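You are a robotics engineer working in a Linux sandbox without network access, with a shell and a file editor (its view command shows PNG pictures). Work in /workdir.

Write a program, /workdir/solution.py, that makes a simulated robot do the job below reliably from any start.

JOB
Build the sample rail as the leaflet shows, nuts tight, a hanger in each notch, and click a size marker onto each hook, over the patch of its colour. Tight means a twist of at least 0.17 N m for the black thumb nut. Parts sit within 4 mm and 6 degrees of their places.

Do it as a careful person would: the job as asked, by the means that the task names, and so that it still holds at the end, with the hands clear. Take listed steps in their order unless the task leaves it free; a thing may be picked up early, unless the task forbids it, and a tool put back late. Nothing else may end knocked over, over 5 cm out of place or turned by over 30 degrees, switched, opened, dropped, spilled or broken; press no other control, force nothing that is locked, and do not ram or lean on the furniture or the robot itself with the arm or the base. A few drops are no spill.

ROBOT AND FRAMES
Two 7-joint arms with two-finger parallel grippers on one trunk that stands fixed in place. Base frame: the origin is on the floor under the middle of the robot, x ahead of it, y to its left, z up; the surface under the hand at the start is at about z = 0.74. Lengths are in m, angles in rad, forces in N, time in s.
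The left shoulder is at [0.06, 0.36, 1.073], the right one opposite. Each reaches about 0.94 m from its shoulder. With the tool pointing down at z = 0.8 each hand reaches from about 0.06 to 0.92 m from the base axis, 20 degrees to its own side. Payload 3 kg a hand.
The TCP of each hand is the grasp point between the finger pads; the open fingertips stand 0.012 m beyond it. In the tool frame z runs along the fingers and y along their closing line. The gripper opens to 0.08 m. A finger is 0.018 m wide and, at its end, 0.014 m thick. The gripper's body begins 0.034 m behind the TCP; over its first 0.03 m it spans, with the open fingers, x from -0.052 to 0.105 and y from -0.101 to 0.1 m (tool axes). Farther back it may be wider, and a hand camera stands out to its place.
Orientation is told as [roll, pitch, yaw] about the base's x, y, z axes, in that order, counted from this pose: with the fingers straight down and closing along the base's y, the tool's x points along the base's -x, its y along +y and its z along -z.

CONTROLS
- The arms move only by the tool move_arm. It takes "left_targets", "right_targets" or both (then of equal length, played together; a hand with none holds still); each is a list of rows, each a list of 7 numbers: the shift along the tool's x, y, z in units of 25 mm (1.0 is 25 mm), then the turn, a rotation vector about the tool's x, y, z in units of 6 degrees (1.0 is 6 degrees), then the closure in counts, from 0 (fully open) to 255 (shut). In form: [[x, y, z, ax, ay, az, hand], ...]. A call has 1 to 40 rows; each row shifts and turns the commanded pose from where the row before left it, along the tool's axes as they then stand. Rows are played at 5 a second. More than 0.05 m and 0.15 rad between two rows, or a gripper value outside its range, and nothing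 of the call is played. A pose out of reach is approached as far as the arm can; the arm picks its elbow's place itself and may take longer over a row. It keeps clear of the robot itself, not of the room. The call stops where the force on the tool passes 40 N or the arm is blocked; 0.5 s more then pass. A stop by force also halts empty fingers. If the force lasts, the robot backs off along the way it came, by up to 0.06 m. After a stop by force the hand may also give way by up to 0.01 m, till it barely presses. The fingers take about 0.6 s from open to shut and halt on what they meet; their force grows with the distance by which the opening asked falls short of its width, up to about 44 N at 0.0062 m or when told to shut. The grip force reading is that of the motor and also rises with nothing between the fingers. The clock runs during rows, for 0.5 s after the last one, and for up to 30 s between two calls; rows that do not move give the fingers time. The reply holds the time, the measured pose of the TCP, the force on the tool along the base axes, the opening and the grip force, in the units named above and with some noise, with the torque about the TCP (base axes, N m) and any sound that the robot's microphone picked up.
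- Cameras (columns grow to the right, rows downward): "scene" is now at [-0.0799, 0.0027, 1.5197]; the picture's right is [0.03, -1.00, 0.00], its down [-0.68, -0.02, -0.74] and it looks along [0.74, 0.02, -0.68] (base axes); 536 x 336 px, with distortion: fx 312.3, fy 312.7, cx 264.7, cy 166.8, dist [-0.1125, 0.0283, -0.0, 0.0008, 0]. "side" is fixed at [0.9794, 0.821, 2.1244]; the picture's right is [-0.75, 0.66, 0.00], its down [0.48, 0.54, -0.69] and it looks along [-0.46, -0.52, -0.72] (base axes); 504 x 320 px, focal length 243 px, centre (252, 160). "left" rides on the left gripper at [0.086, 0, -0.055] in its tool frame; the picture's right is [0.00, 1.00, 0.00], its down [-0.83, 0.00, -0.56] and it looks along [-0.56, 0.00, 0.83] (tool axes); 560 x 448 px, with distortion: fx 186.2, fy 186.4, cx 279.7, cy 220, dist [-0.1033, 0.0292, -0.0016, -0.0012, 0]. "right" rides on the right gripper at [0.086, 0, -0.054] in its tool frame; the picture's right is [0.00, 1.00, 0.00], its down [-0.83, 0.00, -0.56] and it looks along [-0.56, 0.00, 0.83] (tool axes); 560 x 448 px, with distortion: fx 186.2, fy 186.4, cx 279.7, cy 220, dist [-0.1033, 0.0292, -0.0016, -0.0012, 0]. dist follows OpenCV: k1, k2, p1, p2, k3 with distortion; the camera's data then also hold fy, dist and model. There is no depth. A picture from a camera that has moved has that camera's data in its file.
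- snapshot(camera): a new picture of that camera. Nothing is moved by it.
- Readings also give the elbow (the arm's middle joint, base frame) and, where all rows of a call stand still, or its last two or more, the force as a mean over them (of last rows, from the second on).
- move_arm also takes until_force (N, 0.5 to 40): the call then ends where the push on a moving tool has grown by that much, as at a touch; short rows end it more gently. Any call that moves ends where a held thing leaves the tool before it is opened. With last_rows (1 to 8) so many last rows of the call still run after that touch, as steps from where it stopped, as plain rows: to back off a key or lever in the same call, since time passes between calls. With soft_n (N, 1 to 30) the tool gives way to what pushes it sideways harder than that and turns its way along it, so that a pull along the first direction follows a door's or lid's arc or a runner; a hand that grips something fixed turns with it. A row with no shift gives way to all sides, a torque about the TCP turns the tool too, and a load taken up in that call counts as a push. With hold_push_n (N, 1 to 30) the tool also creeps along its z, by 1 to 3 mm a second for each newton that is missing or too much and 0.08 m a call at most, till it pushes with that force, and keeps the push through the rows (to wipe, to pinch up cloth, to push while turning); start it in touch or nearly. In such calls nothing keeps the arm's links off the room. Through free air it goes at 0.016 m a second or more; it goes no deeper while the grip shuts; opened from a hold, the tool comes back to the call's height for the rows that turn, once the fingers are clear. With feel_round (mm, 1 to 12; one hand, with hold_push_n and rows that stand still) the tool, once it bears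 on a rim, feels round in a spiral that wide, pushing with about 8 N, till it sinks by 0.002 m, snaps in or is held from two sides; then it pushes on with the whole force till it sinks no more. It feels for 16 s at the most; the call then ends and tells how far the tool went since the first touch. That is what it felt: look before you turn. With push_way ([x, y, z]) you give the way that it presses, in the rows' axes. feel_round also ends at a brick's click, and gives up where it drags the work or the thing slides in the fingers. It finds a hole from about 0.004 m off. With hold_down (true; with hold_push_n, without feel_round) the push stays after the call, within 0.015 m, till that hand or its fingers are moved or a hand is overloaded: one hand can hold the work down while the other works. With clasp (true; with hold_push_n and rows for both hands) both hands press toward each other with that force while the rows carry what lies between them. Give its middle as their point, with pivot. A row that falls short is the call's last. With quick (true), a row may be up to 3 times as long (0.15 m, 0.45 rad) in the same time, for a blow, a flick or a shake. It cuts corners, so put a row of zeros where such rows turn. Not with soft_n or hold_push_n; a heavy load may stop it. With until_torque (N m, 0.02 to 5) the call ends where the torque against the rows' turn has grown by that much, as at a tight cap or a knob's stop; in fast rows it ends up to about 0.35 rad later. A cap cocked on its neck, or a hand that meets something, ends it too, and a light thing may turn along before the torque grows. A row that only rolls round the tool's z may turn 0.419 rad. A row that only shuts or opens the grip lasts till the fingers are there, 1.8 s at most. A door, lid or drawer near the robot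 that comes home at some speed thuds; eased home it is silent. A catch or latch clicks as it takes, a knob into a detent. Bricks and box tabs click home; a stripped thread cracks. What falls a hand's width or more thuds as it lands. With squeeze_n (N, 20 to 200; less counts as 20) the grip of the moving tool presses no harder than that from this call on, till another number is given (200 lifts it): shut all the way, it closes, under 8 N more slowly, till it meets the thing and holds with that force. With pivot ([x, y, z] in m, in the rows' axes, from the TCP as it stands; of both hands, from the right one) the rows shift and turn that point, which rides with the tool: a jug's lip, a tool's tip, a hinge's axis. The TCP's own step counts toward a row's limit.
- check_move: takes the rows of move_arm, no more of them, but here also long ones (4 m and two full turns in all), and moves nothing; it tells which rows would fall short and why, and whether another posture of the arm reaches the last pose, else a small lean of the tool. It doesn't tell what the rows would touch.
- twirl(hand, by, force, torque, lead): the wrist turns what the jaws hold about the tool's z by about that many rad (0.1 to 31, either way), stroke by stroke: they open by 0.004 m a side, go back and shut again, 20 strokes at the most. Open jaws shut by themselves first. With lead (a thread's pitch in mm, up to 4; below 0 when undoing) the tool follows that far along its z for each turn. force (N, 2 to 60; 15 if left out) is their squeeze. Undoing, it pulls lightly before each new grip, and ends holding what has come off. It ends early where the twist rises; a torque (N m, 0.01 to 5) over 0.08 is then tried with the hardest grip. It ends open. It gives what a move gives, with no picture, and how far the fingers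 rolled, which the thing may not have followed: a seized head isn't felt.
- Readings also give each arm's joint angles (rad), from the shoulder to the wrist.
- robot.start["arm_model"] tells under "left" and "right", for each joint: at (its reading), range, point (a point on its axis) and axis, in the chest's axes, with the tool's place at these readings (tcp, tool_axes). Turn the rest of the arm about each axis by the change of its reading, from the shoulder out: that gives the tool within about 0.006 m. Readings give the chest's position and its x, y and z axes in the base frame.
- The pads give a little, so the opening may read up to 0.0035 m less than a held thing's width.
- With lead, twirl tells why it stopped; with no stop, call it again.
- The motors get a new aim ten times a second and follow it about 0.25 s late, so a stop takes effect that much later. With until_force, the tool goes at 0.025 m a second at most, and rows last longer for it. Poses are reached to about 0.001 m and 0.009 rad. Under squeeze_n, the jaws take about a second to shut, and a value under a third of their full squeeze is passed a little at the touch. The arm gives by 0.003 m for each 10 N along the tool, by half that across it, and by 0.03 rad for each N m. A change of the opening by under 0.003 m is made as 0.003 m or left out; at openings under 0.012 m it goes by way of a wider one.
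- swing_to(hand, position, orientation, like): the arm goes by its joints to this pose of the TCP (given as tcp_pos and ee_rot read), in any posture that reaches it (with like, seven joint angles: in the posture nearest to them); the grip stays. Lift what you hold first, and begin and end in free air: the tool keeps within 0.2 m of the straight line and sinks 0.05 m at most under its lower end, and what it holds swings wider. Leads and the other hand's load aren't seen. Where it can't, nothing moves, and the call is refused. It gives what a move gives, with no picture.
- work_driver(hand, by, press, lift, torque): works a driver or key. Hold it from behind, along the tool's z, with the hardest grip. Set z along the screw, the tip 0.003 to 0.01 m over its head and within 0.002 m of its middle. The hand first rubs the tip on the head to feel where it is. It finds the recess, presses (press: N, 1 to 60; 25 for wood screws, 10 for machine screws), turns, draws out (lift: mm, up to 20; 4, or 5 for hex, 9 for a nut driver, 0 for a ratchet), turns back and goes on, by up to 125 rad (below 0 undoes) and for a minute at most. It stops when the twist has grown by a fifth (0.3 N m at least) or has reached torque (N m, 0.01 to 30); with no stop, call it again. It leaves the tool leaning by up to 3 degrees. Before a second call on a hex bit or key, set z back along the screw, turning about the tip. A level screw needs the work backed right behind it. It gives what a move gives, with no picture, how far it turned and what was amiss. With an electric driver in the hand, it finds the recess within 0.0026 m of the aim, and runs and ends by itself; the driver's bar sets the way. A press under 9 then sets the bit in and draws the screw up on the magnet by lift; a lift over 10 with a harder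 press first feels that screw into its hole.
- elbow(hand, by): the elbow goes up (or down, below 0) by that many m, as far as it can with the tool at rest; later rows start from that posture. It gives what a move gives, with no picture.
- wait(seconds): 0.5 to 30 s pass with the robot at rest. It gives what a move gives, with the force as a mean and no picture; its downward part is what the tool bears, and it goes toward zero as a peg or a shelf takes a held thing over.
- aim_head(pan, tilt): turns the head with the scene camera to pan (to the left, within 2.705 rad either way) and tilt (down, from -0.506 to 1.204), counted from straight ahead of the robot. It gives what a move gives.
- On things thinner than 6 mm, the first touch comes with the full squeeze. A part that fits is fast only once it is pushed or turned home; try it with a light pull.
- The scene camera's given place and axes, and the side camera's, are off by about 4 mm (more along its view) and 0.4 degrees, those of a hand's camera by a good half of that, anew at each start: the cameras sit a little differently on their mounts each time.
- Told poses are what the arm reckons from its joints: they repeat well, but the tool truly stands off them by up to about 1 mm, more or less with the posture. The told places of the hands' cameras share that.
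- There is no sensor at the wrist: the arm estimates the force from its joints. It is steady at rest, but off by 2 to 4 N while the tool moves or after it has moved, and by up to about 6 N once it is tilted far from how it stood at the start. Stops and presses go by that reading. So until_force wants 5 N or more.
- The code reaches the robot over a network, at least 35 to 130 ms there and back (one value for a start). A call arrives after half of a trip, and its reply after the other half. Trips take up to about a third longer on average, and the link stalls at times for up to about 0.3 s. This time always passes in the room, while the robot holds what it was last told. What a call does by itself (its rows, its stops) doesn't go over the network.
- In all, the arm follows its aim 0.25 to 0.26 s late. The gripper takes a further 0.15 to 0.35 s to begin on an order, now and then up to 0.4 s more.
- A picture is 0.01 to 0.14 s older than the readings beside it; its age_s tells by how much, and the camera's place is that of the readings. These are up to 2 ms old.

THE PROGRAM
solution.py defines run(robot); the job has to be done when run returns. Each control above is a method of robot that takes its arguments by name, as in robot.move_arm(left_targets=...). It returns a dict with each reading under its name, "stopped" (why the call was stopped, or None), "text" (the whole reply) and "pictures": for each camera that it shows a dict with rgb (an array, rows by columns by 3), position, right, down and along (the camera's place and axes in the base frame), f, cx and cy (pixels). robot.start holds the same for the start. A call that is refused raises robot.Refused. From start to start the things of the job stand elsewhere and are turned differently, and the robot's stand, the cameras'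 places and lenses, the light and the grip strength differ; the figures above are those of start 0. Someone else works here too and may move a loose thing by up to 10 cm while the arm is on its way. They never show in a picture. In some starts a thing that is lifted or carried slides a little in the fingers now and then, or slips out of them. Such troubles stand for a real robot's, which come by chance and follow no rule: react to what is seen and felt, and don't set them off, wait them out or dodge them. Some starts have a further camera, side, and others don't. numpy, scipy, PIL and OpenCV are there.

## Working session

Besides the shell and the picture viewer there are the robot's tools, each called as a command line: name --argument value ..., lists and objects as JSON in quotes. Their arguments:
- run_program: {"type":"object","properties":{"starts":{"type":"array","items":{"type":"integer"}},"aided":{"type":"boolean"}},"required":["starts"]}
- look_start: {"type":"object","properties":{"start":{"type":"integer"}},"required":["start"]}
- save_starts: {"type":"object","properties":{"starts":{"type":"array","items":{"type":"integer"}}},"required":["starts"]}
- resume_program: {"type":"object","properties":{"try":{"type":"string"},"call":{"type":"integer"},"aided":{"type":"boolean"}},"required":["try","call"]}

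Start 0 reads:
time: 0.0
left_tcp_pos: [0.5055, 0.2043, 1.0735]
left_ee_rot: [0.0, 0.0, -0.002]
left_ft_force: [0.0, 0.0, 0.0]
left_wrist_torque: [0.0, 0.0, 0.0]
left_finger_gap: 0.0802
left_gripper_force: 0.0
left_joint angles: [0.197, -0.229, 0.133, 2.316, 0.035, 1.052, 0.307]
left_elbow: [0.0661, 0.348, 1.3991]
right_tcp_pos: [0.5661, -0.2691, 1.0823]
right_ee_rot: [0.0, 0.0, 0.0]
right_ft_force: [0.0, 0.0, 0.0]
right_wrist_torque: [0.0, 0.0, 0.0]
right_finger_gap: 0.0802
right_gripper_force: 0.0
right_joint angles: [0.091, -0.108, 0.084, 2.164, 0.01, 1.084, 0.171]
right_elbow: [0.1069, -0.3488, 1.3961]
chest position: [-0.0, -0.0002, 1.073]
chest axes: [[1.0, -0.0004, 0.0], [0.0004, 1.0, 0.0], [0.0, 0.0, 1.0]]
head pan, tilt: [0.031, 0.744]
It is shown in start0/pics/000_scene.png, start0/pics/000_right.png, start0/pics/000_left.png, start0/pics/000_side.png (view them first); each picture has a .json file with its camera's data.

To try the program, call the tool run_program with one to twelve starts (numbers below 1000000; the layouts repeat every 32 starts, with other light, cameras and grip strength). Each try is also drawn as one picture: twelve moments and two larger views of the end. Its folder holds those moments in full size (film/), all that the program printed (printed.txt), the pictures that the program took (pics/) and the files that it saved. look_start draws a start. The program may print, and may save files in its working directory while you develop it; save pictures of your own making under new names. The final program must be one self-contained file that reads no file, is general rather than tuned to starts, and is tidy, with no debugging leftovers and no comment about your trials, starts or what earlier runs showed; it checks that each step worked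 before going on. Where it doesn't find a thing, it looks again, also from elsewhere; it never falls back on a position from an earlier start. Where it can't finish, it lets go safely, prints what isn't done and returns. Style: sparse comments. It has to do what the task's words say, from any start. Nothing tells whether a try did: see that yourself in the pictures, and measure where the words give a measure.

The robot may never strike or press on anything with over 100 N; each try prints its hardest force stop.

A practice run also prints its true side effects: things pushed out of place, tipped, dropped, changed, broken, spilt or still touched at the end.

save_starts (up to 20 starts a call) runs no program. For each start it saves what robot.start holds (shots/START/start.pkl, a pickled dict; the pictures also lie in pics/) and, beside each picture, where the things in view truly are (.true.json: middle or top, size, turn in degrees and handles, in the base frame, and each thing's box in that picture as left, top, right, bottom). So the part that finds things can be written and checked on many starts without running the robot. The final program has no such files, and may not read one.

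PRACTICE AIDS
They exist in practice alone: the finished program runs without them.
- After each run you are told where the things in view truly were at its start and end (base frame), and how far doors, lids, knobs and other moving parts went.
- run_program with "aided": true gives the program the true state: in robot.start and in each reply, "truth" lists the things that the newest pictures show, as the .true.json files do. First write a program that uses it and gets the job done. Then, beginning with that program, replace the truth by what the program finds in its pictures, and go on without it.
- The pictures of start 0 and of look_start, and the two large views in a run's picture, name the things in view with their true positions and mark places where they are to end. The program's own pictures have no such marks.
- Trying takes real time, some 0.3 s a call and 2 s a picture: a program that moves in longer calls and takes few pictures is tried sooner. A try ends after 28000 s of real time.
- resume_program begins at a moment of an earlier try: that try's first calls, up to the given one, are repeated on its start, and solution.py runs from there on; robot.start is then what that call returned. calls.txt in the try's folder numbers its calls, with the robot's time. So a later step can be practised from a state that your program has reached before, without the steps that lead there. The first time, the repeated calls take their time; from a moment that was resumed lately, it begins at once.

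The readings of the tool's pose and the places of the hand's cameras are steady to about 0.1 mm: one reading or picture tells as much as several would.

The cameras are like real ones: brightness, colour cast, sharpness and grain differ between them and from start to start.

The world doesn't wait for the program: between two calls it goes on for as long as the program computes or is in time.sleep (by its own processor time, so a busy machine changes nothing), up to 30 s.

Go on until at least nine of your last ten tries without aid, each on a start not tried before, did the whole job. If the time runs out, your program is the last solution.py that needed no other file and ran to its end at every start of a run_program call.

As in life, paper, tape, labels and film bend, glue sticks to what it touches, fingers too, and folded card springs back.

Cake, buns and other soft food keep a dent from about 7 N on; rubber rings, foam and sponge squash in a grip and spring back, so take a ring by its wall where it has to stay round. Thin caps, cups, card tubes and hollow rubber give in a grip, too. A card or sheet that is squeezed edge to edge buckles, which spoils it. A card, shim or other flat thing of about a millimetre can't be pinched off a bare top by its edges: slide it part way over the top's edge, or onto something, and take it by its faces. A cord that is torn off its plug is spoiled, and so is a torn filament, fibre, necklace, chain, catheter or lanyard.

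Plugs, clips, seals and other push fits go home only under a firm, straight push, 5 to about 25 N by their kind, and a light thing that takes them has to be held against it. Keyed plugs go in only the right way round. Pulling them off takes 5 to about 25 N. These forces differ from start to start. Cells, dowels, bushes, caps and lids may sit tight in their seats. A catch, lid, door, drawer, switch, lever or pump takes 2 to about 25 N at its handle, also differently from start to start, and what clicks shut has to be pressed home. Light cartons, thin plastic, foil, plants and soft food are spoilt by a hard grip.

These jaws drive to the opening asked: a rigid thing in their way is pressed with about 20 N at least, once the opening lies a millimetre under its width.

```bash
cd /workdir; ls -laR . | head -60; nproc; free -g; python3 -c "import cv2, scipy, numpy; print(cv2.__version__, scipy.__version__, numpy.__version__)"; python3 --version
```

```text
.:
total 16
drwxr-xr-x  4 agent agent 4096 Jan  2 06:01 .
drwxr-xr-x 22 root  root  4096 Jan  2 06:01 ..
drwxr-xr-x  2 agent agent 4096 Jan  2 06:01 pics
drwxr-xr-x  3 agent agent 4096 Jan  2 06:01 start0

./pics:
total 8
drwxr-xr-x 2 agent agent 4096 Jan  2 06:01 .
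drwxr-xr-x 4 agent agent 4096 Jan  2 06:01 ..

./start0:
total 12
drwxr-xr-x 3 agent agent 4096 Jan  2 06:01 .
drwxr-xr-x 4 agent agent 4096 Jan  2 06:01 ..
drwxr-xr-x 2 agent agent 4096 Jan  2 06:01 pics

./start0/pics:
total 1112
drwxr-xr-x 2 agent agent   4096 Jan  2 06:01 .
drwxr-xr-x 3 agent agent   4096 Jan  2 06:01 ..
-rw-r--r-- 1 agent agent    275 Jan  1  1970 000_left.json
-rw-r--r-- 1 agent agent 295358 Jan  1  1970 000_left.png
-rw-r--r-- 1 agent agent    276 Jan  1  1970 000_right.json
-rw-r--r-- 1 agent agent 294645 Jan  1  1970 000_right.png
-rw-r--r-- 1 agent agent    275 Jan  1  1970 000_scene.json
-rw-r--r-- 1 agent agent 268767 Jan  1  1970 000_scene.png
-rw-r--r-- 1 agent agent    196 Jan  1  1970 000_side.json
-rw-r--r-- 1 agent agent 247038 Jan  1  1970 000_side.png
2
               total        used        free      shared  buff/cache   available
Mem:               3           0           3           0           0           3
Swap:              0           0           0
4.12.0 1.16.1 2.3.5
Python 3.13.15
```

View /workdir/start0/pics/000_scene.png

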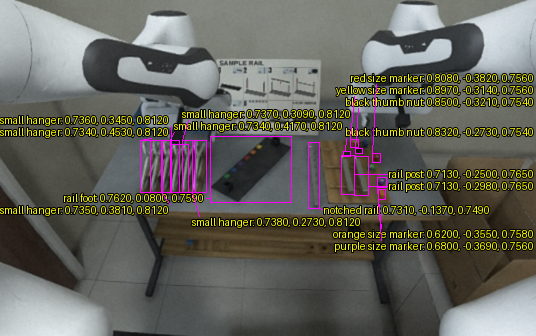

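View /workdir/start0/pics/000_right.png

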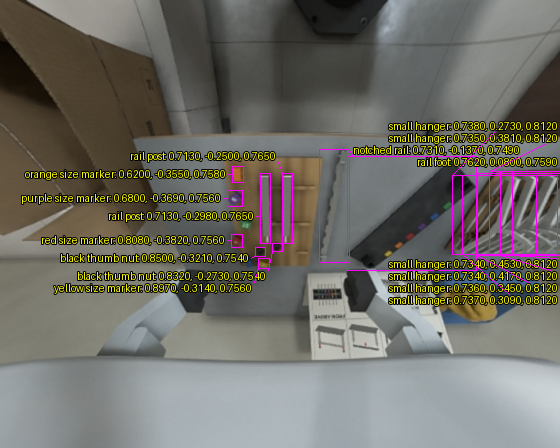

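View /workdir/start0/pics/000_left.png

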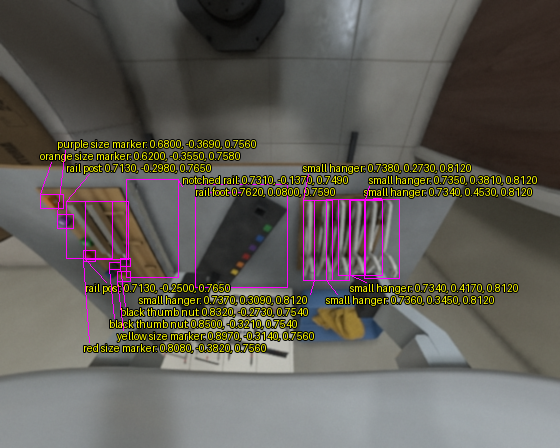

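View /workdir/start0/pics/000_side.png

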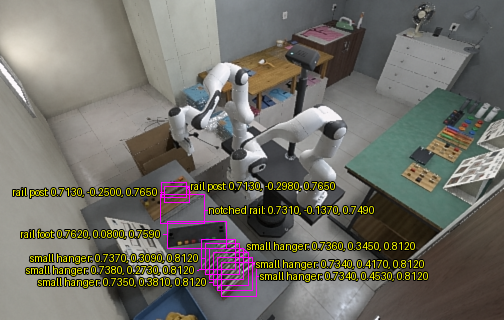

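save_starts --starts '[0,1,2,3,4,5,6,7,8,9,10,11,12,13,14,15]'

```text
shots/0: start.pkl, pics/000_scene.true.json, pics/000_right.true.json, pics/000_left.true.json, pics/000_side.true.json
shots/1: start.pkl, pics/000_scene.true.json, pics/000_right.true.json, pics/000_left.true.json, pics/000_side.true.json
shots/2: start.pkl, pics/000_scene.true.json, pics/000_right.true.json, pics/000_left.true.json, pics/000_side.true.json
shots/3: start.pkl, pics/000_scene.true.json, pics/000_right.true.json, pics/000_left.true.json, pics/000_side.true.json
shots/4: start.pkl, pics/000_scene.true.json, pics/000_right.true.json, pics/000_left.true.json, pics/000_side.true.json
shots/5: start.pkl, pics/000_scene.true.json, pics/000_right.true.json, pics/000_left.true.json, pics/000_side.true.json
shots/6: start.pkl, pics/000_scene.true.json, pics/000_right.true.json, pics/000_left.true.json, pics/000_side.true.json
shots/7: start.pkl, pics/000_scene.true.json, pics/000_right.true.json, pics/000_left.true.json, pics/000_side.true.json
shots/8: start.pkl, pics/000_scene.true.json, pics/000_right.true.json, pics/000_left.true.json, pics/000_side.true.json
shots/9: start.pkl, pics/000_scene.true.json, pics/000_right.true.json, pics/000_left.true.json, pics/000_side.true.json
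shots/10: start.pkl, pics/000_scene.true.json, pics/000_right.true.json, pics/000_left.true.json, pics/000_side.true.json
shots/11: start.pkl, pics/000_scene.true.json, pics/000_right.true.json, pics/000_left.true.json, pics/000_side.true.json
shots/12: start.pkl, pics/000_scene.true.json, pics/000_right.true.json, pics/000_left.true.json, pics/000_side.true.json
shots/13: start.pkl, pics/000_scene.true.json, pics/000_right.true.json, pics/000_left.true.json, pics/000_side.true.json
shots/14: start.pkl, pics/000_scene.true.json, pics/000_right.true.json, pics/000_left.true.json, pics/000_side.true.json
shots/15: start.pkl, pics/000_scene.true.json, pics/000_right.true.json, pics/000_left.true.json, pics/000_side.true.json
```

```bash
cd /workdir; cat start0/pics/*.json; ls -R shots | head -40
```

```text
{"position": [0.4189, 0.2054, 1.129], "right": [0.0016, 1.0, 0.0007], "down": [0.8273, -0.0017, 0.5618], "along": [0.5618, -0.0003, -0.8273], "f": 186.2, "cx": 279.7, "cy": 220.0, "fy": 186.4, "dist": [-0.1033, 0.0292, -0.0016, -0.0012, 0], "model": "radial", "age_s": 0.099}{"position": [0.4801, -0.2696, 1.1379], "right": [0.0004, 1.0, 0.0006], "down": [0.8268, -0.0007, 0.5625], "along": [0.5625, 0.0003, -0.8268], "f": 186.2, "cx": 279.7, "cy": 220.0, "fy": 186.4, "dist": [-0.1033, 0.0292, -0.0016, -0.0012, 0], "model": "radial", "age_s": 0.116}{"position": [-0.0799, 0.0027, 1.5197], "right": [0.0308, -0.9995, 0.0], "down": [-0.6759, -0.0208, -0.7367], "along": [0.7363, 0.0227, -0.6763], "f": 312.3, "cx": 264.7, "cy": 166.8, "fy": 312.7, "dist": [-0.1125, 0.0283, -0.0, 0.0008, 0], "model": "radial", "age_s": 0.116}{"position": [0.9794, 0.821, 2.1244], "right": [-0.7512, 0.6601, 0.0], "down": [0.4772, 0.5431, -0.6909], "along": [-0.4561, -0.519, -0.7229], "f": 242.8, "cx":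 252.0, "cy": 160.0, "age_s": 0.103}shots:
0
1
10
11
12
13
14
15
2
3
4
5
6
7
8
9

shots/0:
pics
start.pkl

shots/0/pics:
000_left.json
000_left.png
000_left.true.json
000_right.json
000_right.png
000_right.true.json
000_scene.json
000_scene.png
000_scene.true.json
000_side.json
000_side.png
000_side.true.json

shots/1:
pics
start.pkl
```

```bash
cd /workdir; python3 -c "
import json,pickle
for c in ['scene','right','left']:
    d=json.load(open(f'shots/0/pics/000_{c}.true.json'))
    print(c, type(d))
    for t in (d if isinstance(d,list) else d.items()): print(t)
s=pickle.load(open('shots/0/start.pkl','rb'))
for k,v in s.items():
    if k!='pictures': print(k, ':', v)
print({k:{a:(b.shape if a=='rgb' else b) for a,b in v.items()} for k,v in s['pictures'].items()})
"
```

```text
scene <class 'dict'>
('time_s', 0.0)
('things', [{'name': 'rail foot', 'centre': [0.762, 0.08, 0.759], 'size': [0.344, 0.12, 0.039], 'yaw': 147.0, 'tilt': 0, 'foot_top_z': [0.74, 0.779], 'box': [210, 136, 291, 202]}, {'name': 'rail post', 'centre': [0.713, -0.25, 0.765], 'size': [0.018, 0.018, 0.186], 'yaw': -90.0, 'tilt': 90, 'foot_top_z': [0.756, 0.774], 'box': [341, 155, 354, 194]}, {'name': 'rail post', 'centre': [0.713, -0.298, 0.765], 'size': [0.018, 0.018, 0.186], 'yaw': -90.0, 'tilt': 90, 'foot_top_z': [0.756, 0.774], 'box': [354, 156, 368, 195]}, {'name': 'notched rail', 'centre': [0.731, -0.137, 0.749], 'size': [0.318, 0.018, 0.018], 'yaw': -1.0, 'tilt': 90, 'foot_top_z': [0.74, 0.758], 'box': [308, 142, 319, 208]}, {'name': 'small hanger', 'centre': [0.734, 0.453, 0.812], 'size': [0.24, 0.007, 0.129], 'yaw': 1.0, 'tilt': 0, 'foot_top_z': [0.748, 0.877], 'box': [140, 140, 162, 192]}, {'name': 'small hanger', 'centre': [0.734, 0.417, 0.812], 'size': [0.24, 0.007, 0.129], 'yaw': 1.0, 'tilt':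 0, 'foot_top_z': [0.748, 0.877], 'box': [150, 140, 170, 192]}, {'name': 'small hanger', 'centre': [0.735, 0.381, 0.812], 'size': [0.24, 0.007, 0.129], 'yaw': 1.0, 'tilt': 0, 'foot_top_z': [0.748, 0.877], 'box': [161, 140, 179, 192]}, {'name': 'small hanger', 'centre': [0.736, 0.345, 0.812], 'size': [0.24, 0.007, 0.129], 'yaw': 1.0, 'tilt': 0, 'foot_top_z': [0.748, 0.877], 'box': [171, 144, 188, 192]}, {'name': 'small hanger', 'centre': [0.737, 0.309, 0.812], 'size': [0.24, 0.007, 0.129], 'yaw': 1.0, 'tilt': 0, 'foot_top_z': [0.748, 0.877], 'box': [182, 140, 195, 192]}, {'name': 'small hanger', 'centre': [0.738, 0.273, 0.812], 'size': [0.24, 0.007, 0.129], 'yaw': 1.0, 'tilt': 0, 'foot_top_z': [0.748, 0.877], 'box': [192, 140, 206, 192]}, {'name': 'black thumb nut', 'centre': [0.832, -0.273, 0.754], 'size': [0.025, 0.025, 0.012], 'yaw': -174.0, 'tilt': 0, 'foot_top_z': [0.748, 0.76], 'box': [343, 151, 350, 156]}, {'name': 'black thumb nut', 'centre': [0.85, -0.321, 0.754], 'size': [0.025, 0.025, 0.012], 'yaw': -88.0, 'tilt': 0, 'foot_top_z': [0.748, 0.76], 'box': [355, 148, 362, 153]}, {'name': 'yellow size marker', 'centre': [0.897, -0.314, 0.756], 'size': [0.028, 0.016, 0.02], 'yaw': 62.0, 'tilt': 90, 'foot_top_z': [0.748, 0.764], 'box': [350, 139, 358, 147]}, {'name': 'orange size marker', 'centre': [0.62, -0.355, 0.758], 'size': [0.028, 0.016, 0.02], 'yaw': 0.0, 'tilt': 0, 'foot_top_z': [0.748, 0.768], 'box': [378, 189, 385, 199]}, {'name': 'red size marker', 'centre': [0.808, -0.382, 0.756], 'size': [0.028, 0.016, 0.02], 'yaw': -32.0, 'tilt': 90, 'foot_top_z': [0.748, 0.764], 'box': [372, 153, 380, 162]}, {'name': 'purple size marker', 'centre': [0.68, -0.369, 0.756], 'size': [0.028, 0.016, 0.02], 'yaw': -45.0, 'tilt': 90, 'foot_top_z': [0.748, 0.764], 'box': [377, 177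, 386, 187]}])
right <class 'dict'>
('time_s', 0.0)
('things', [{'name': 'rail foot', 'centre': [0.762, 0.08, 0.759], 'size': [0.344, 0.12, 0.039], 'yaw': 147.0, 'tilt': 0, 'foot_top_z': [0.74, 0.779], 'box': [347, 156, 476, 270]}, {'name': 'rail post', 'centre': [0.713, -0.25, 0.765], 'size': [0.018, 0.018, 0.186], 'yaw': -90.0, 'tilt': 90, 'foot_top_z': [0.756, 0.774], 'box': [282, 173, 292, 243]}, {'name': 'rail post', 'centre': [0.713, -0.298, 0.765], 'size': [0.018, 0.018, 0.186], 'yaw': -90.0, 'tilt': 90, 'foot_top_z': [0.756, 0.774], 'box': [260, 173, 270, 243]}, {'name': 'notched rail', 'centre': [0.731, -0.137, 0.749], 'size': [0.318, 0.018, 0.018], 'yaw': -1.0, 'tilt': 90, 'foot_top_z': [0.74, 0.758], 'box': [319, 149, 349, 262]}, {'name': 'small hanger', 'centre': [0.734, 0.453, 0.812], 'size': [0.24, 0.007, 0.129], 'yaw': 1.0, 'tilt': 0, 'foot_top_z': [0.748, 0.877], 'box': [512, 171, 601, 255]}, {'name': 'small hanger', 'centre': [0.734, 0.417, 0.812], 'size': [0.24, 0.007, 0.129], 'yaw': 1.0, 'tilt': 0, 'foot_top_z': [0.748, 0.877], 'box': [500, 171, 601, 255]}, {'name': 'small hanger', 'centre': [0.735, 0.381, 0.812], 'size': [0.24, 0.007, 0.129], 'yaw': 1.0, 'tilt': 0, 'foot_top_z': [0.748, 0.877], 'box': [489, 171, 601, 255]}, {'name': 'small hanger', 'centre': [0.736, 0.345, 0.812], 'size': [0.24, 0.007, 0.129], 'yaw': 1.0, 'tilt': 0, 'foot_top_z': [0.748, 0.877], 'box': [477, 173, 580, 255]}, {'name': 'small hanger', 'centre': [0.737, 0.309, 0.812], 'size': [0.24, 0.007, 0.129], 'yaw': 1.0, 'tilt': 0, 'foot_top_z': [0.748, 0.877], 'box': [462, 175, 557, 254]}, {'name': 'small hanger', 'centre': [0.738, 0.273, 0.812], 'size': [0.24, 0.007, 0.129], 'yaw': 1.0, 'tilt': 0, 'foot_top_z': [0.748, 0.877], 'box': [452, 175, 536, 254]}, {'name': 'black thumb nut',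 'centre': [0.832, -0.273, 0.754], 'size': [0.025, 0.025, 0.012], 'yaw': -174.0, 'tilt': 0, 'foot_top_z': [0.748, 0.76], 'box': [272, 243, 282, 251]}, {'name': 'black thumb nut', 'centre': [0.85, -0.321, 0.754], 'size': [0.025, 0.025, 0.012], 'yaw': -88.0, 'tilt': 0, 'foot_top_z': [0.748, 0.76], 'box': [255, 247, 265, 256]}, {'name': 'yellow size marker', 'centre': [0.897, -0.314, 0.756], 'size': [0.028, 0.016, 0.02], 'yaw': 62.0, 'tilt': 90, 'foot_top_z': [0.748, 0.764], 'box': [258, 258, 269, 268]}, {'name': 'orange size marker', 'centre': [0.62, -0.355, 0.758], 'size': [0.028, 0.016, 0.02], 'yaw': 0.0, 'tilt': 0, 'foot_top_z': [0.748, 0.768], 'box': [232, 166, 243, 182]}, {'name': 'red size marker', 'centre': [0.808, -0.382, 0.756], 'size': [0.028, 0.016, 0.02], 'yaw': -32.0, 'tilt': 90, 'foot_top_z': [0.748, 0.764], 'box': [231, 234, 242, 247]}, {'name': 'purple size marker', 'centre': [0.68, -0.369, 0.756], 'size': [0.028, 0.016, 0.02], 'yaw': -45.0, 'tilt': 90, 'foot_top_z': [0.748, 0.764], 'box': [227, 190, 242, 206]}])
left <class 'dict'>
('time_s', 0.0)
('things', [{'name': 'rail foot', 'centre': [0.762, 0.08, 0.759], 'size': [0.344, 0.12, 0.039], 'yaw': 147.0, 'tilt': 0, 'foot_top_z': [0.74, 0.779], 'box': [195, 184, 287, 287]}, {'name': 'rail post', 'centre': [0.713, -0.25, 0.765], 'size': [0.018, 0.018, 0.186], 'yaw': -90.0, 'tilt': 90, 'foot_top_z': [0.756, 0.774], 'box': [85, 201, 128, 259]}, {'name': 'rail post', 'centre': [0.713, -0.298, 0.765], 'size': [0.018, 0.018, 0.186], 'yaw': -90.0, 'tilt': 90, 'foot_top_z': [0.756, 0.774], 'box': [66, 201, 112, 258]}, {'name': 'notched rail', 'centre': [0.731, -0.137, 0.749], 'size': [0.318, 0.018, 0.018], 'yaw': -1.0, 'tilt': 90, 'foot_top_z': [0.74, 0.758], 'box': [126, 179, 178, 277]}, {'name': 'small hanger',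 'centre': [0.734, 0.453, 0.812], 'size': [0.24, 0.007, 0.129], 'yaw': 1.0, 'tilt': 0, 'foot_top_z': [0.748, 0.877], 'box': [364, 199, 399, 278]}, {'name': 'small hanger', 'centre': [0.734, 0.417, 0.812], 'size': [0.24, 0.007, 0.129], 'yaw': 1.0, 'tilt': 0, 'foot_top_z': [0.748, 0.877], 'box': [350, 200, 382, 275]}, {'name': 'small hanger', 'centre': [0.735, 0.381, 0.812], 'size': [0.24, 0.007, 0.129], 'yaw': 1.0, 'tilt': 0, 'foot_top_z': [0.748, 0.877], 'box': [338, 199, 365, 275]}, {'name': 'small hanger', 'centre': [0.736, 0.345, 0.812], 'size': [0.24, 0.007, 0.129], 'yaw': 1.0, 'tilt': 0, 'foot_top_z': [0.748, 0.877], 'box': [326, 199, 349, 280]}, {'name': 'small hanger', 'centre': [0.737, 0.309, 0.812], 'size': [0.24, 0.007, 0.129], 'yaw': 1.0, 'tilt': 0, 'foot_top_z': [0.748, 0.877], 'box': [314, 200, 332, 280]}, {'name': 'small hanger', 'centre': [0.738, 0.273, 0.812], 'size': [0.24, 0.007, 0.129], 'yaw': 1.0, 'tilt': 0, 'foot_top_z': [0.748, 0.877], 'box': [303, 200, 314, 280]}, {'name': 'black thumb nut', 'centre': [0.832, -0.273, 0.754], 'size': [0.025, 0.025, 0.012], 'yaw': -174.0, 'tilt': 0, 'foot_top_z': [0.748, 0.76], 'box': [120, 258, 130, 266]}, {'name': 'black thumb nut', 'centre': [0.85, -0.321, 0.754], 'size': [0.025, 0.025, 0.012], 'yaw': -88.0, 'tilt': 0, 'foot_top_z': [0.748, 0.76], 'box': [109, 262, 120, 269]}, {'name': 'yellow size marker', 'centre': [0.897, -0.314, 0.756], 'size': [0.028, 0.016, 0.02], 'yaw': 62.0, 'tilt': 90, 'foot_top_z': [0.748, 0.764], 'box': [117, 271, 130, 281]}, {'name': 'orange size marker', 'centre': [0.62, -0.355, 0.758], 'size': [0.028, 0.016, 0.02], 'yaw': 0.0, 'tilt': 0, 'foot_top_z': [0.748, 0.768], 'box': [40, 194, 63, 208]}, {'name': 'red size marker', 'centre': [0.808, -0.382, 0.756], 'size': [0.028, 0.016, 0.02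], 'yaw': -32.0, 'tilt': 90, 'foot_top_z': [0.748, 0.764], 'box': [83, 250, 95, 261]}, {'name': 'purple size marker', 'centre': [0.68, -0.369, 0.756], 'size': [0.028, 0.016, 0.02], 'yaw': -45.0, 'tilt': 90, 'foot_top_z': [0.748, 0.764], 'box': [57, 214, 73, 228]}])
stopped : None
text : time: 0.0
left_tcp_pos: [0.5055, 0.2043, 1.0735]
left_ee_rot: [0.0, 0.0, -0.002]
left_ft_force: [0.0, 0.0, 0.0]
left_wrist_torque: [0.0, 0.0, 0.0]
left_finger_gap: 0.0802
left_gripper_force: 0.0
left_joint angles: [0.197, -0.229, 0.133, 2.316, 0.035, 1.052, 0.307]
left_elbow: [0.0661, 0.348, 1.3991]
right_tcp_pos: [0.5661, -0.2691, 1.0823]
right_ee_rot: [0.0, 0.0, 0.0]
right_ft_force: [0.0, 0.0, 0.0]
right_wrist_torque: [0.0, 0.0, 0.0]
right_finger_gap: 0.0802
right_gripper_force: 0.0
right_joint angles: [0.091, -0.108, 0.084, 2.164, 0.01, 1.084, 0.171]
right_elbow: [0.1069, -0.3488, 1.3961]
chest position: [-0.0, -0.0002, 1.073]
chest axes: [[1.0, -0.0004, 0.0], [0.0004, 1.0, 0.0], [0.0, 0.0, 1.0]]
head pan, tilt: [0.031, 0.744]
time : 0.0
left_tcp_pos : [0.5055, 0.2043, 1.0735]
left_ee_rot : [0.0, 0.0, -0.002]
left_ft_force : [0.0, 0.0, 0.0]
left_wrist_torque : [0.0, 0.0, 0.0]
left_finger_gap : 0.0802
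left_gripper_force : 0.0
left_joint angles : [0.197, -0.229, 0.133, 2.316, 0.035, 1.052, 0.307]
left_elbow : [0.0661, 0.348, 1.3991]
right_tcp_pos : [0.5661, -0.2691, 1.0823]
right_ee_rot : [0.0, 0.0, 0.0]
right_ft_force : [0.0, 0.0, 0.0]
right_wrist_torque : [0.0, 0.0, 0.0]
right_finger_gap : 0.0802
right_gripper_force : 0.0
right_joint angles : [0.091, -0.108, 0.084, 2.164, 0.01, 1.084, 0.171]
right_elbow : [0.1069, -0.3488, 1.3961]
chest position : [-0.0, -0.0002, 1.073]
chest axes : [[1.0, -0.0004, 0.0], [0.0004, 1.0, 0.0], [0.0, 0.0, 1.0]]
head pan, tilt : [0.031, 0.744]
arm_model : {'left': {'at': [0.19705, -0.22846, 0.13195, 2.31605, 0.03438, 1.05296, 0.3077], 'range': [[-2.86234, 2.86234], [-1.72788, 1.72788], [-2.86234, 2.86234], [0.10472, 3.03687], [-2.86234, 2.86234], [-0.57596, 3.12414], [-3.64774, 2.07694]], 'point': [[0.06, 0.36, 0.0], [0.06, 0.36, 0.0], [-0.0102, 0.374, 0.3078], [0.0658, 0.3478, 0.3263], [0.4216, 0.2313, 0.2077], [0.4216, 0.2313, 0.2077], [0.5054, 0.2046, 0.1006]], 'axis': [[0.0, 0.0, -1.0], [0.1958, 0.9806, 0.0], [0.2221, -0.0443, -0.974], [0.3198, 0.947, 0.0298], [-0.8276, 0.2639, 0.4955], [0.3038, 0.9527, 0.0], [0.0004, -0.0002, 1.0]], 'slides': [False, False, False, False, False, False, False], 'tcp': [0.5054, 0.2046, 0.0006], 'tool_axes': [[-1.0, 0.0011, 0.0004], [0.0011, 1.0, 0.0002], [-0.0004, 0.0002, -1.0]]}, 'right': {'at': [0.09163, -0.10769, 0.08412, 2.16473, 0.01047, 1.08367, 0.17034], 'range': [[-2.86234, 2.86234], [-1.72788, 1.72788], [-2.86234, 2.86234], [0.10472, 3.03687], [-2.86234, 2.86234], [-0.57596, 3.12414], [-3.64774, 2.07694]], 'point': [[0.06, -0.36, 0.0], [0.06, -0.36, 0.0], [0.0262, -0.3631, 0.3142], [0.1069, -0.3487, 0.323], [0.4793, -0.2838, 0.2164], [0.4793, -0.2838, 0.2164], [0.5661, -0.2688, 0.1094]], 'axis':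 [[0.0, 0.0, 1.0], [-0.0914, 0.9958, 0.0], [-0.107, -0.0098, 0.9942], [-0.1743, 0.9846, -0.009], [0.8711, 0.1499, -0.4676], [-0.1695, 0.9855, 0.0002], [0.0005, 0.0003, -1.0]], 'slides': [False, False, False, False, False, False, False], 'tcp': [0.5662, -0.2688, 0.0094], 'tool_axes': [[-1.0, 0.0, -0.0005], [0.0, 1.0, 0.0003], [0.0005, 0.0003, -1.0]]}}
{'scene': {'position': array([-0.0799,  0.0027,  1.5197]), 'right': array([ 0.0308, -0.9995,  0.    ]), 'down': array([-0.6759, -0.0208, -0.7367]), 'along': array([ 0.7363,  0.0227, -0.6763]), 'f': 312.3, 'cx': 264.7, 'cy': 166.8, 'fy': 312.7, 'dist': array([-0.1125,  0.0283, -0.    ,  0.0008,  0.    ]), 'model': 'radial', 'age_s': 0.116, 'rgb': (336, 536, 3)}, 'right': {'position': array([ 0.4801, -0.2696,  1.1379]), 'right': array([4.e-04, 1.e+00, 6.e-04]), 'down': array([ 8.268e-01, -7.000e-04,  5.625e-01]), 'along': array([ 5.625e-01,  3.000e-04, -8.268e-01]), 'f': 186.2, 'cx': 279.7, 'cy': 220.0, 'fy': 186.4, 'dist': array([-0.1033,  0.0292, -0.0016, -0.0012,  0.    ]), 'model': 'radial', 'age_s': 0.116, 'rgb': (448, 560, 3)}, 'left': {'position': array([0.4189, 0.2054, 1.129 ]), 'right': array([1.6e-03, 1.0e+00, 7.0e-04]), 'down': array([ 0.8273, -0.0017,  0.5618]), 'along': array([ 5.618e-01, -3.000e-04, -8.273e-01]), 'f': 186.2, 'cx': 279.7, 'cy': 220.0, 'fy': 186.4, 'dist': array([-0.1033,  0.0292, -0.0016, -0.0012,  0.    ]), 'model': 'radial', 'age_s': 0.099, 'rgb': (448, 560, 3)}, 'side': {'position': array([0.9794, 0.821 , 2.1244]), 'right': array([-0.7512,  0.6601,  0.    ]), 'down': array([ 0.4772,  0.5431, -0.6909]), 'along': array([-0.4561, -0.519 , -0.7229]), 'f': 242.8, 'cx': 252.0, 'cy': 160.0, 'age_s': 0.103, 'rgb': (320, 504, 3)}}
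```

```bash
cd /workdir; mkdir -p tmp; python3 -c "
import cv2, numpy as np
im=cv2.imread('shots/0/pics/000_scene.png')
cv2.imwrite('tmp/a.png',cv2.resize(im[40:240,110:430],None,fx=5,fy=5,interpolation=cv2.INTER_CUBIC))
ims=[cv2.resize(cv2.imread(f'shots/{i}/pics/000_scene.png')[20:260,70:470],None,fx=1.2,fy=1.2,interpolation=cv2.INTER_CUBIC) for i in range(16)]
cv2.imwrite('tmp/b.png',np.vstack([np.hstack(ims[i*4:i*4+4]) for i in range(4)]))
"
```

```text
(no output)
```

View /workdir/tmp/a.png

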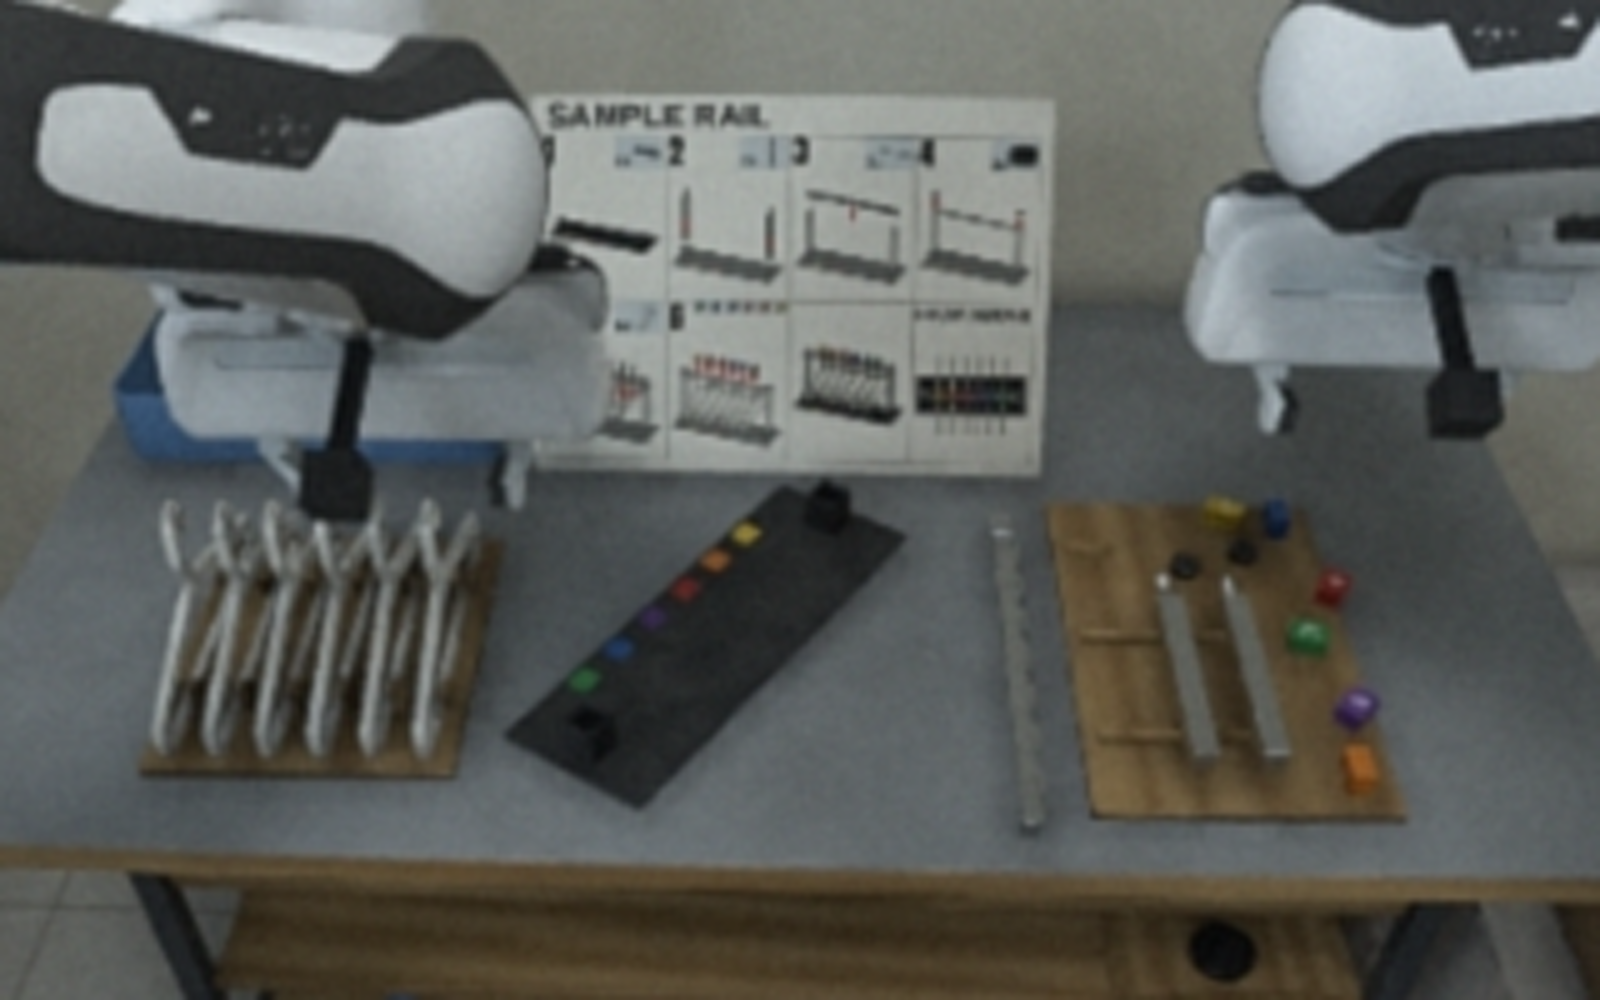

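View /workdir/tmp/b.png

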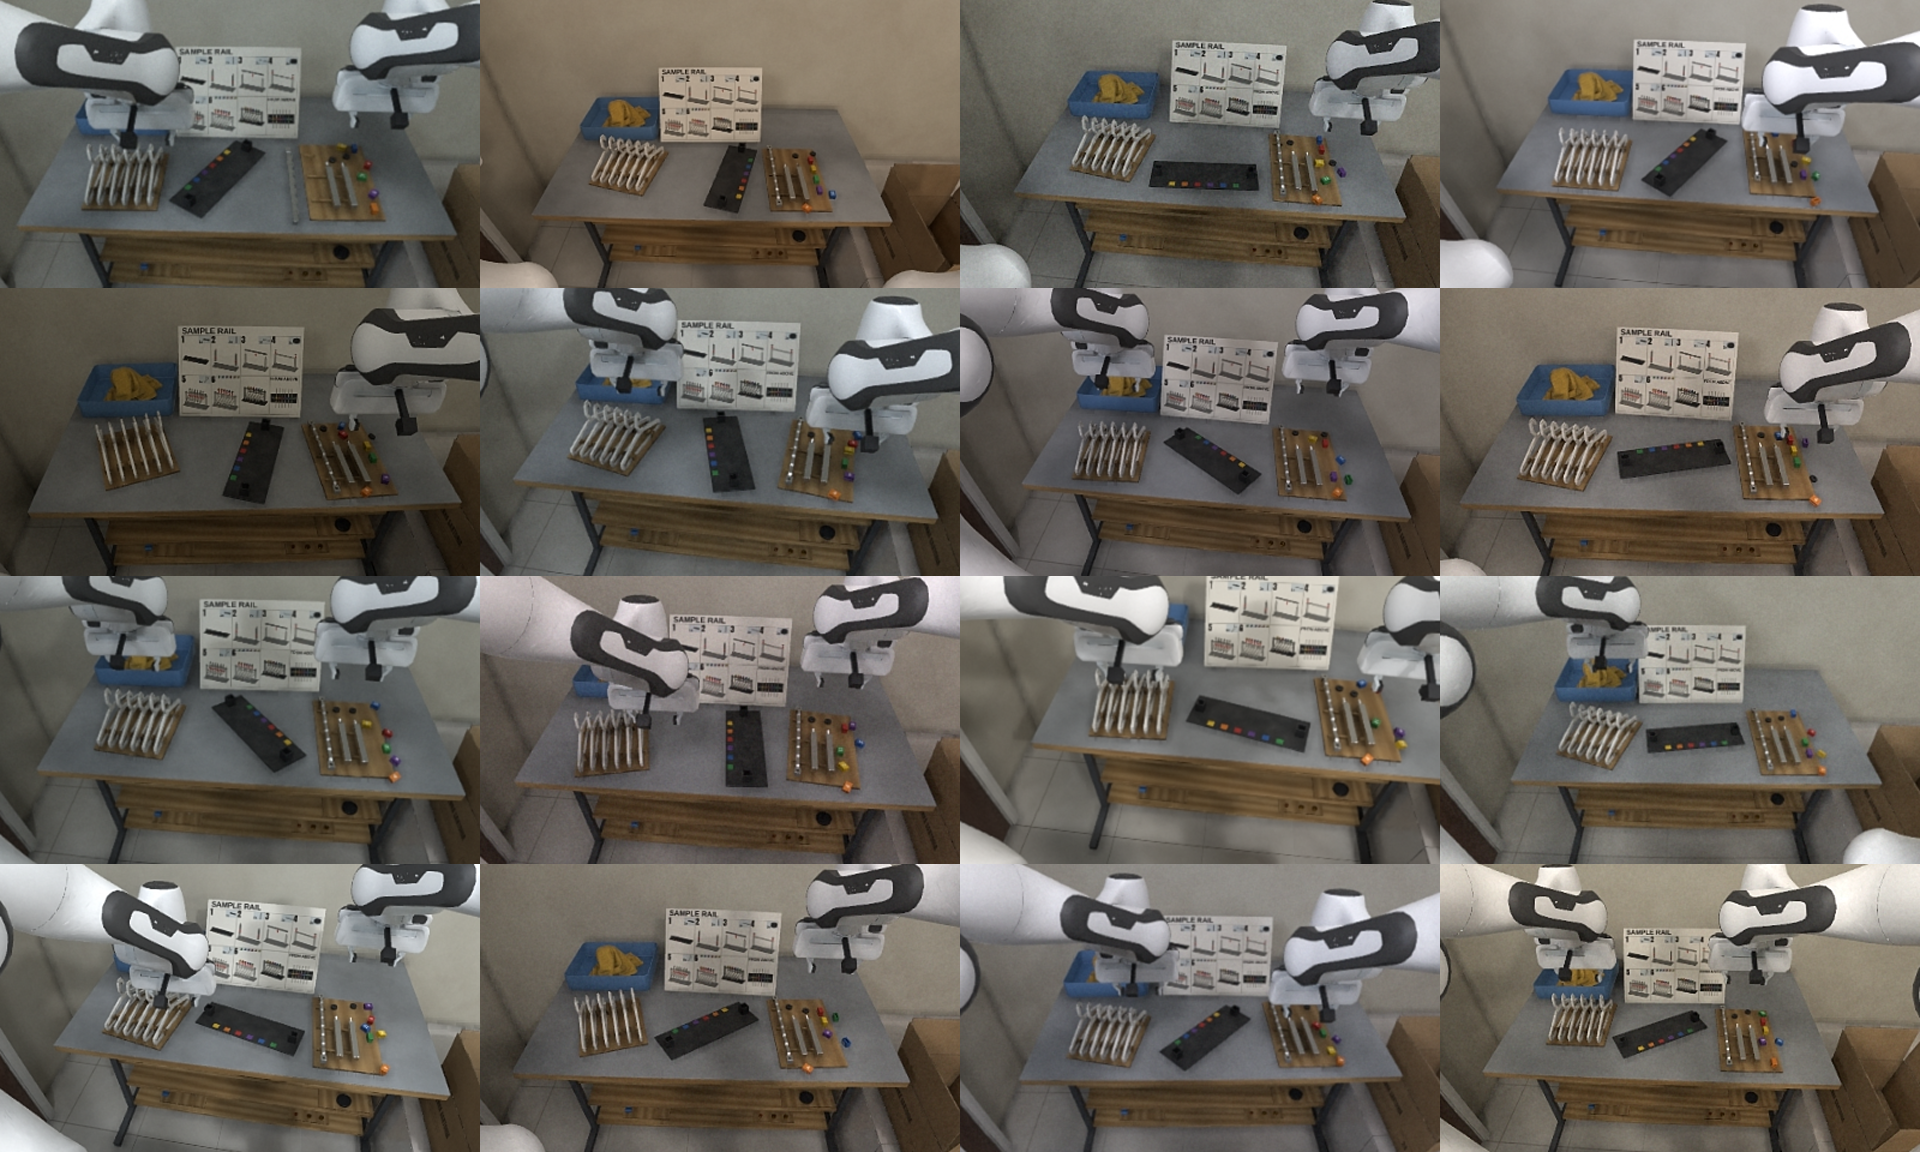

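save_starts --starts '[16,17,18,19,20,21,22,23,24,25,26,27,28,29,30,31]'

```text
shots/16: start.pkl, pics/000_scene.true.json, pics/000_right.true.json, pics/000_left.true.json, pics/000_side.true.json
shots/17: start.pkl, pics/000_scene.true.json, pics/000_right.true.json, pics/000_left.true.json, pics/000_side.true.json
shots/18: start.pkl, pics/000_scene.true.json, pics/000_right.true.json, pics/000_left.true.json, pics/000_side.true.json
shots/19: start.pkl, pics/000_scene.true.json, pics/000_right.true.json, pics/000_left.true.json, pics/000_side.true.json
shots/20: start.pkl, pics/000_scene.true.json, pics/000_right.true.json, pics/000_left.true.json, pics/000_side.true.json
shots/21: start.pkl, pics/000_scene.true.json, pics/000_right.true.json, pics/000_left.true.json, pics/000_side.true.json
shots/22: start.pkl, pics/000_scene.true.json, pics/000_right.true.json, pics/000_left.true.json, pics/000_side.true.json
shots/23: start.pkl, pics/000_scene.true.json, pics/000_right.true.json, pics/000_left.true.json, pics/000_side.true.json
shots/24: start.pkl, pics/000_scene.true.json, pics/000_right.true.json, pics/000_left.true.json, pics/000_side.true.json
shots/25: start.pkl, pics/000_scene.true.json, pics/000_right.true.json, pics/000_left.true.json, pics/000_side.true.json
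shots/26: start.pkl, pics/000_scene.true.json, pics/000_right.true.json, pics/000_left.true.json, pics/000_side.true.json
shots/27: start.pkl, pics/000_scene.true.json, pics/000_right.true.json, pics/000_left.true.json, pics/000_side.true.json
shots/28: start.pkl, pics/000_scene.true.json, pics/000_right.true.json, pics/000_left.true.json, pics/000_side.true.json
shots/29: start.pkl, pics/000_scene.true.json, pics/000_right.true.json, pics/000_left.true.json, pics/000_side.true.json
shots/30: start.pkl, pics/000_scene.true.json, pics/000_right.true.json, pics/000_left.true.json, pics/000_side.true.json
shots/31: start.pkl, pics/000_scene.true.json, pics/000_right.true.json, pics/000_left.true.json, pics/000_side.true.json
```

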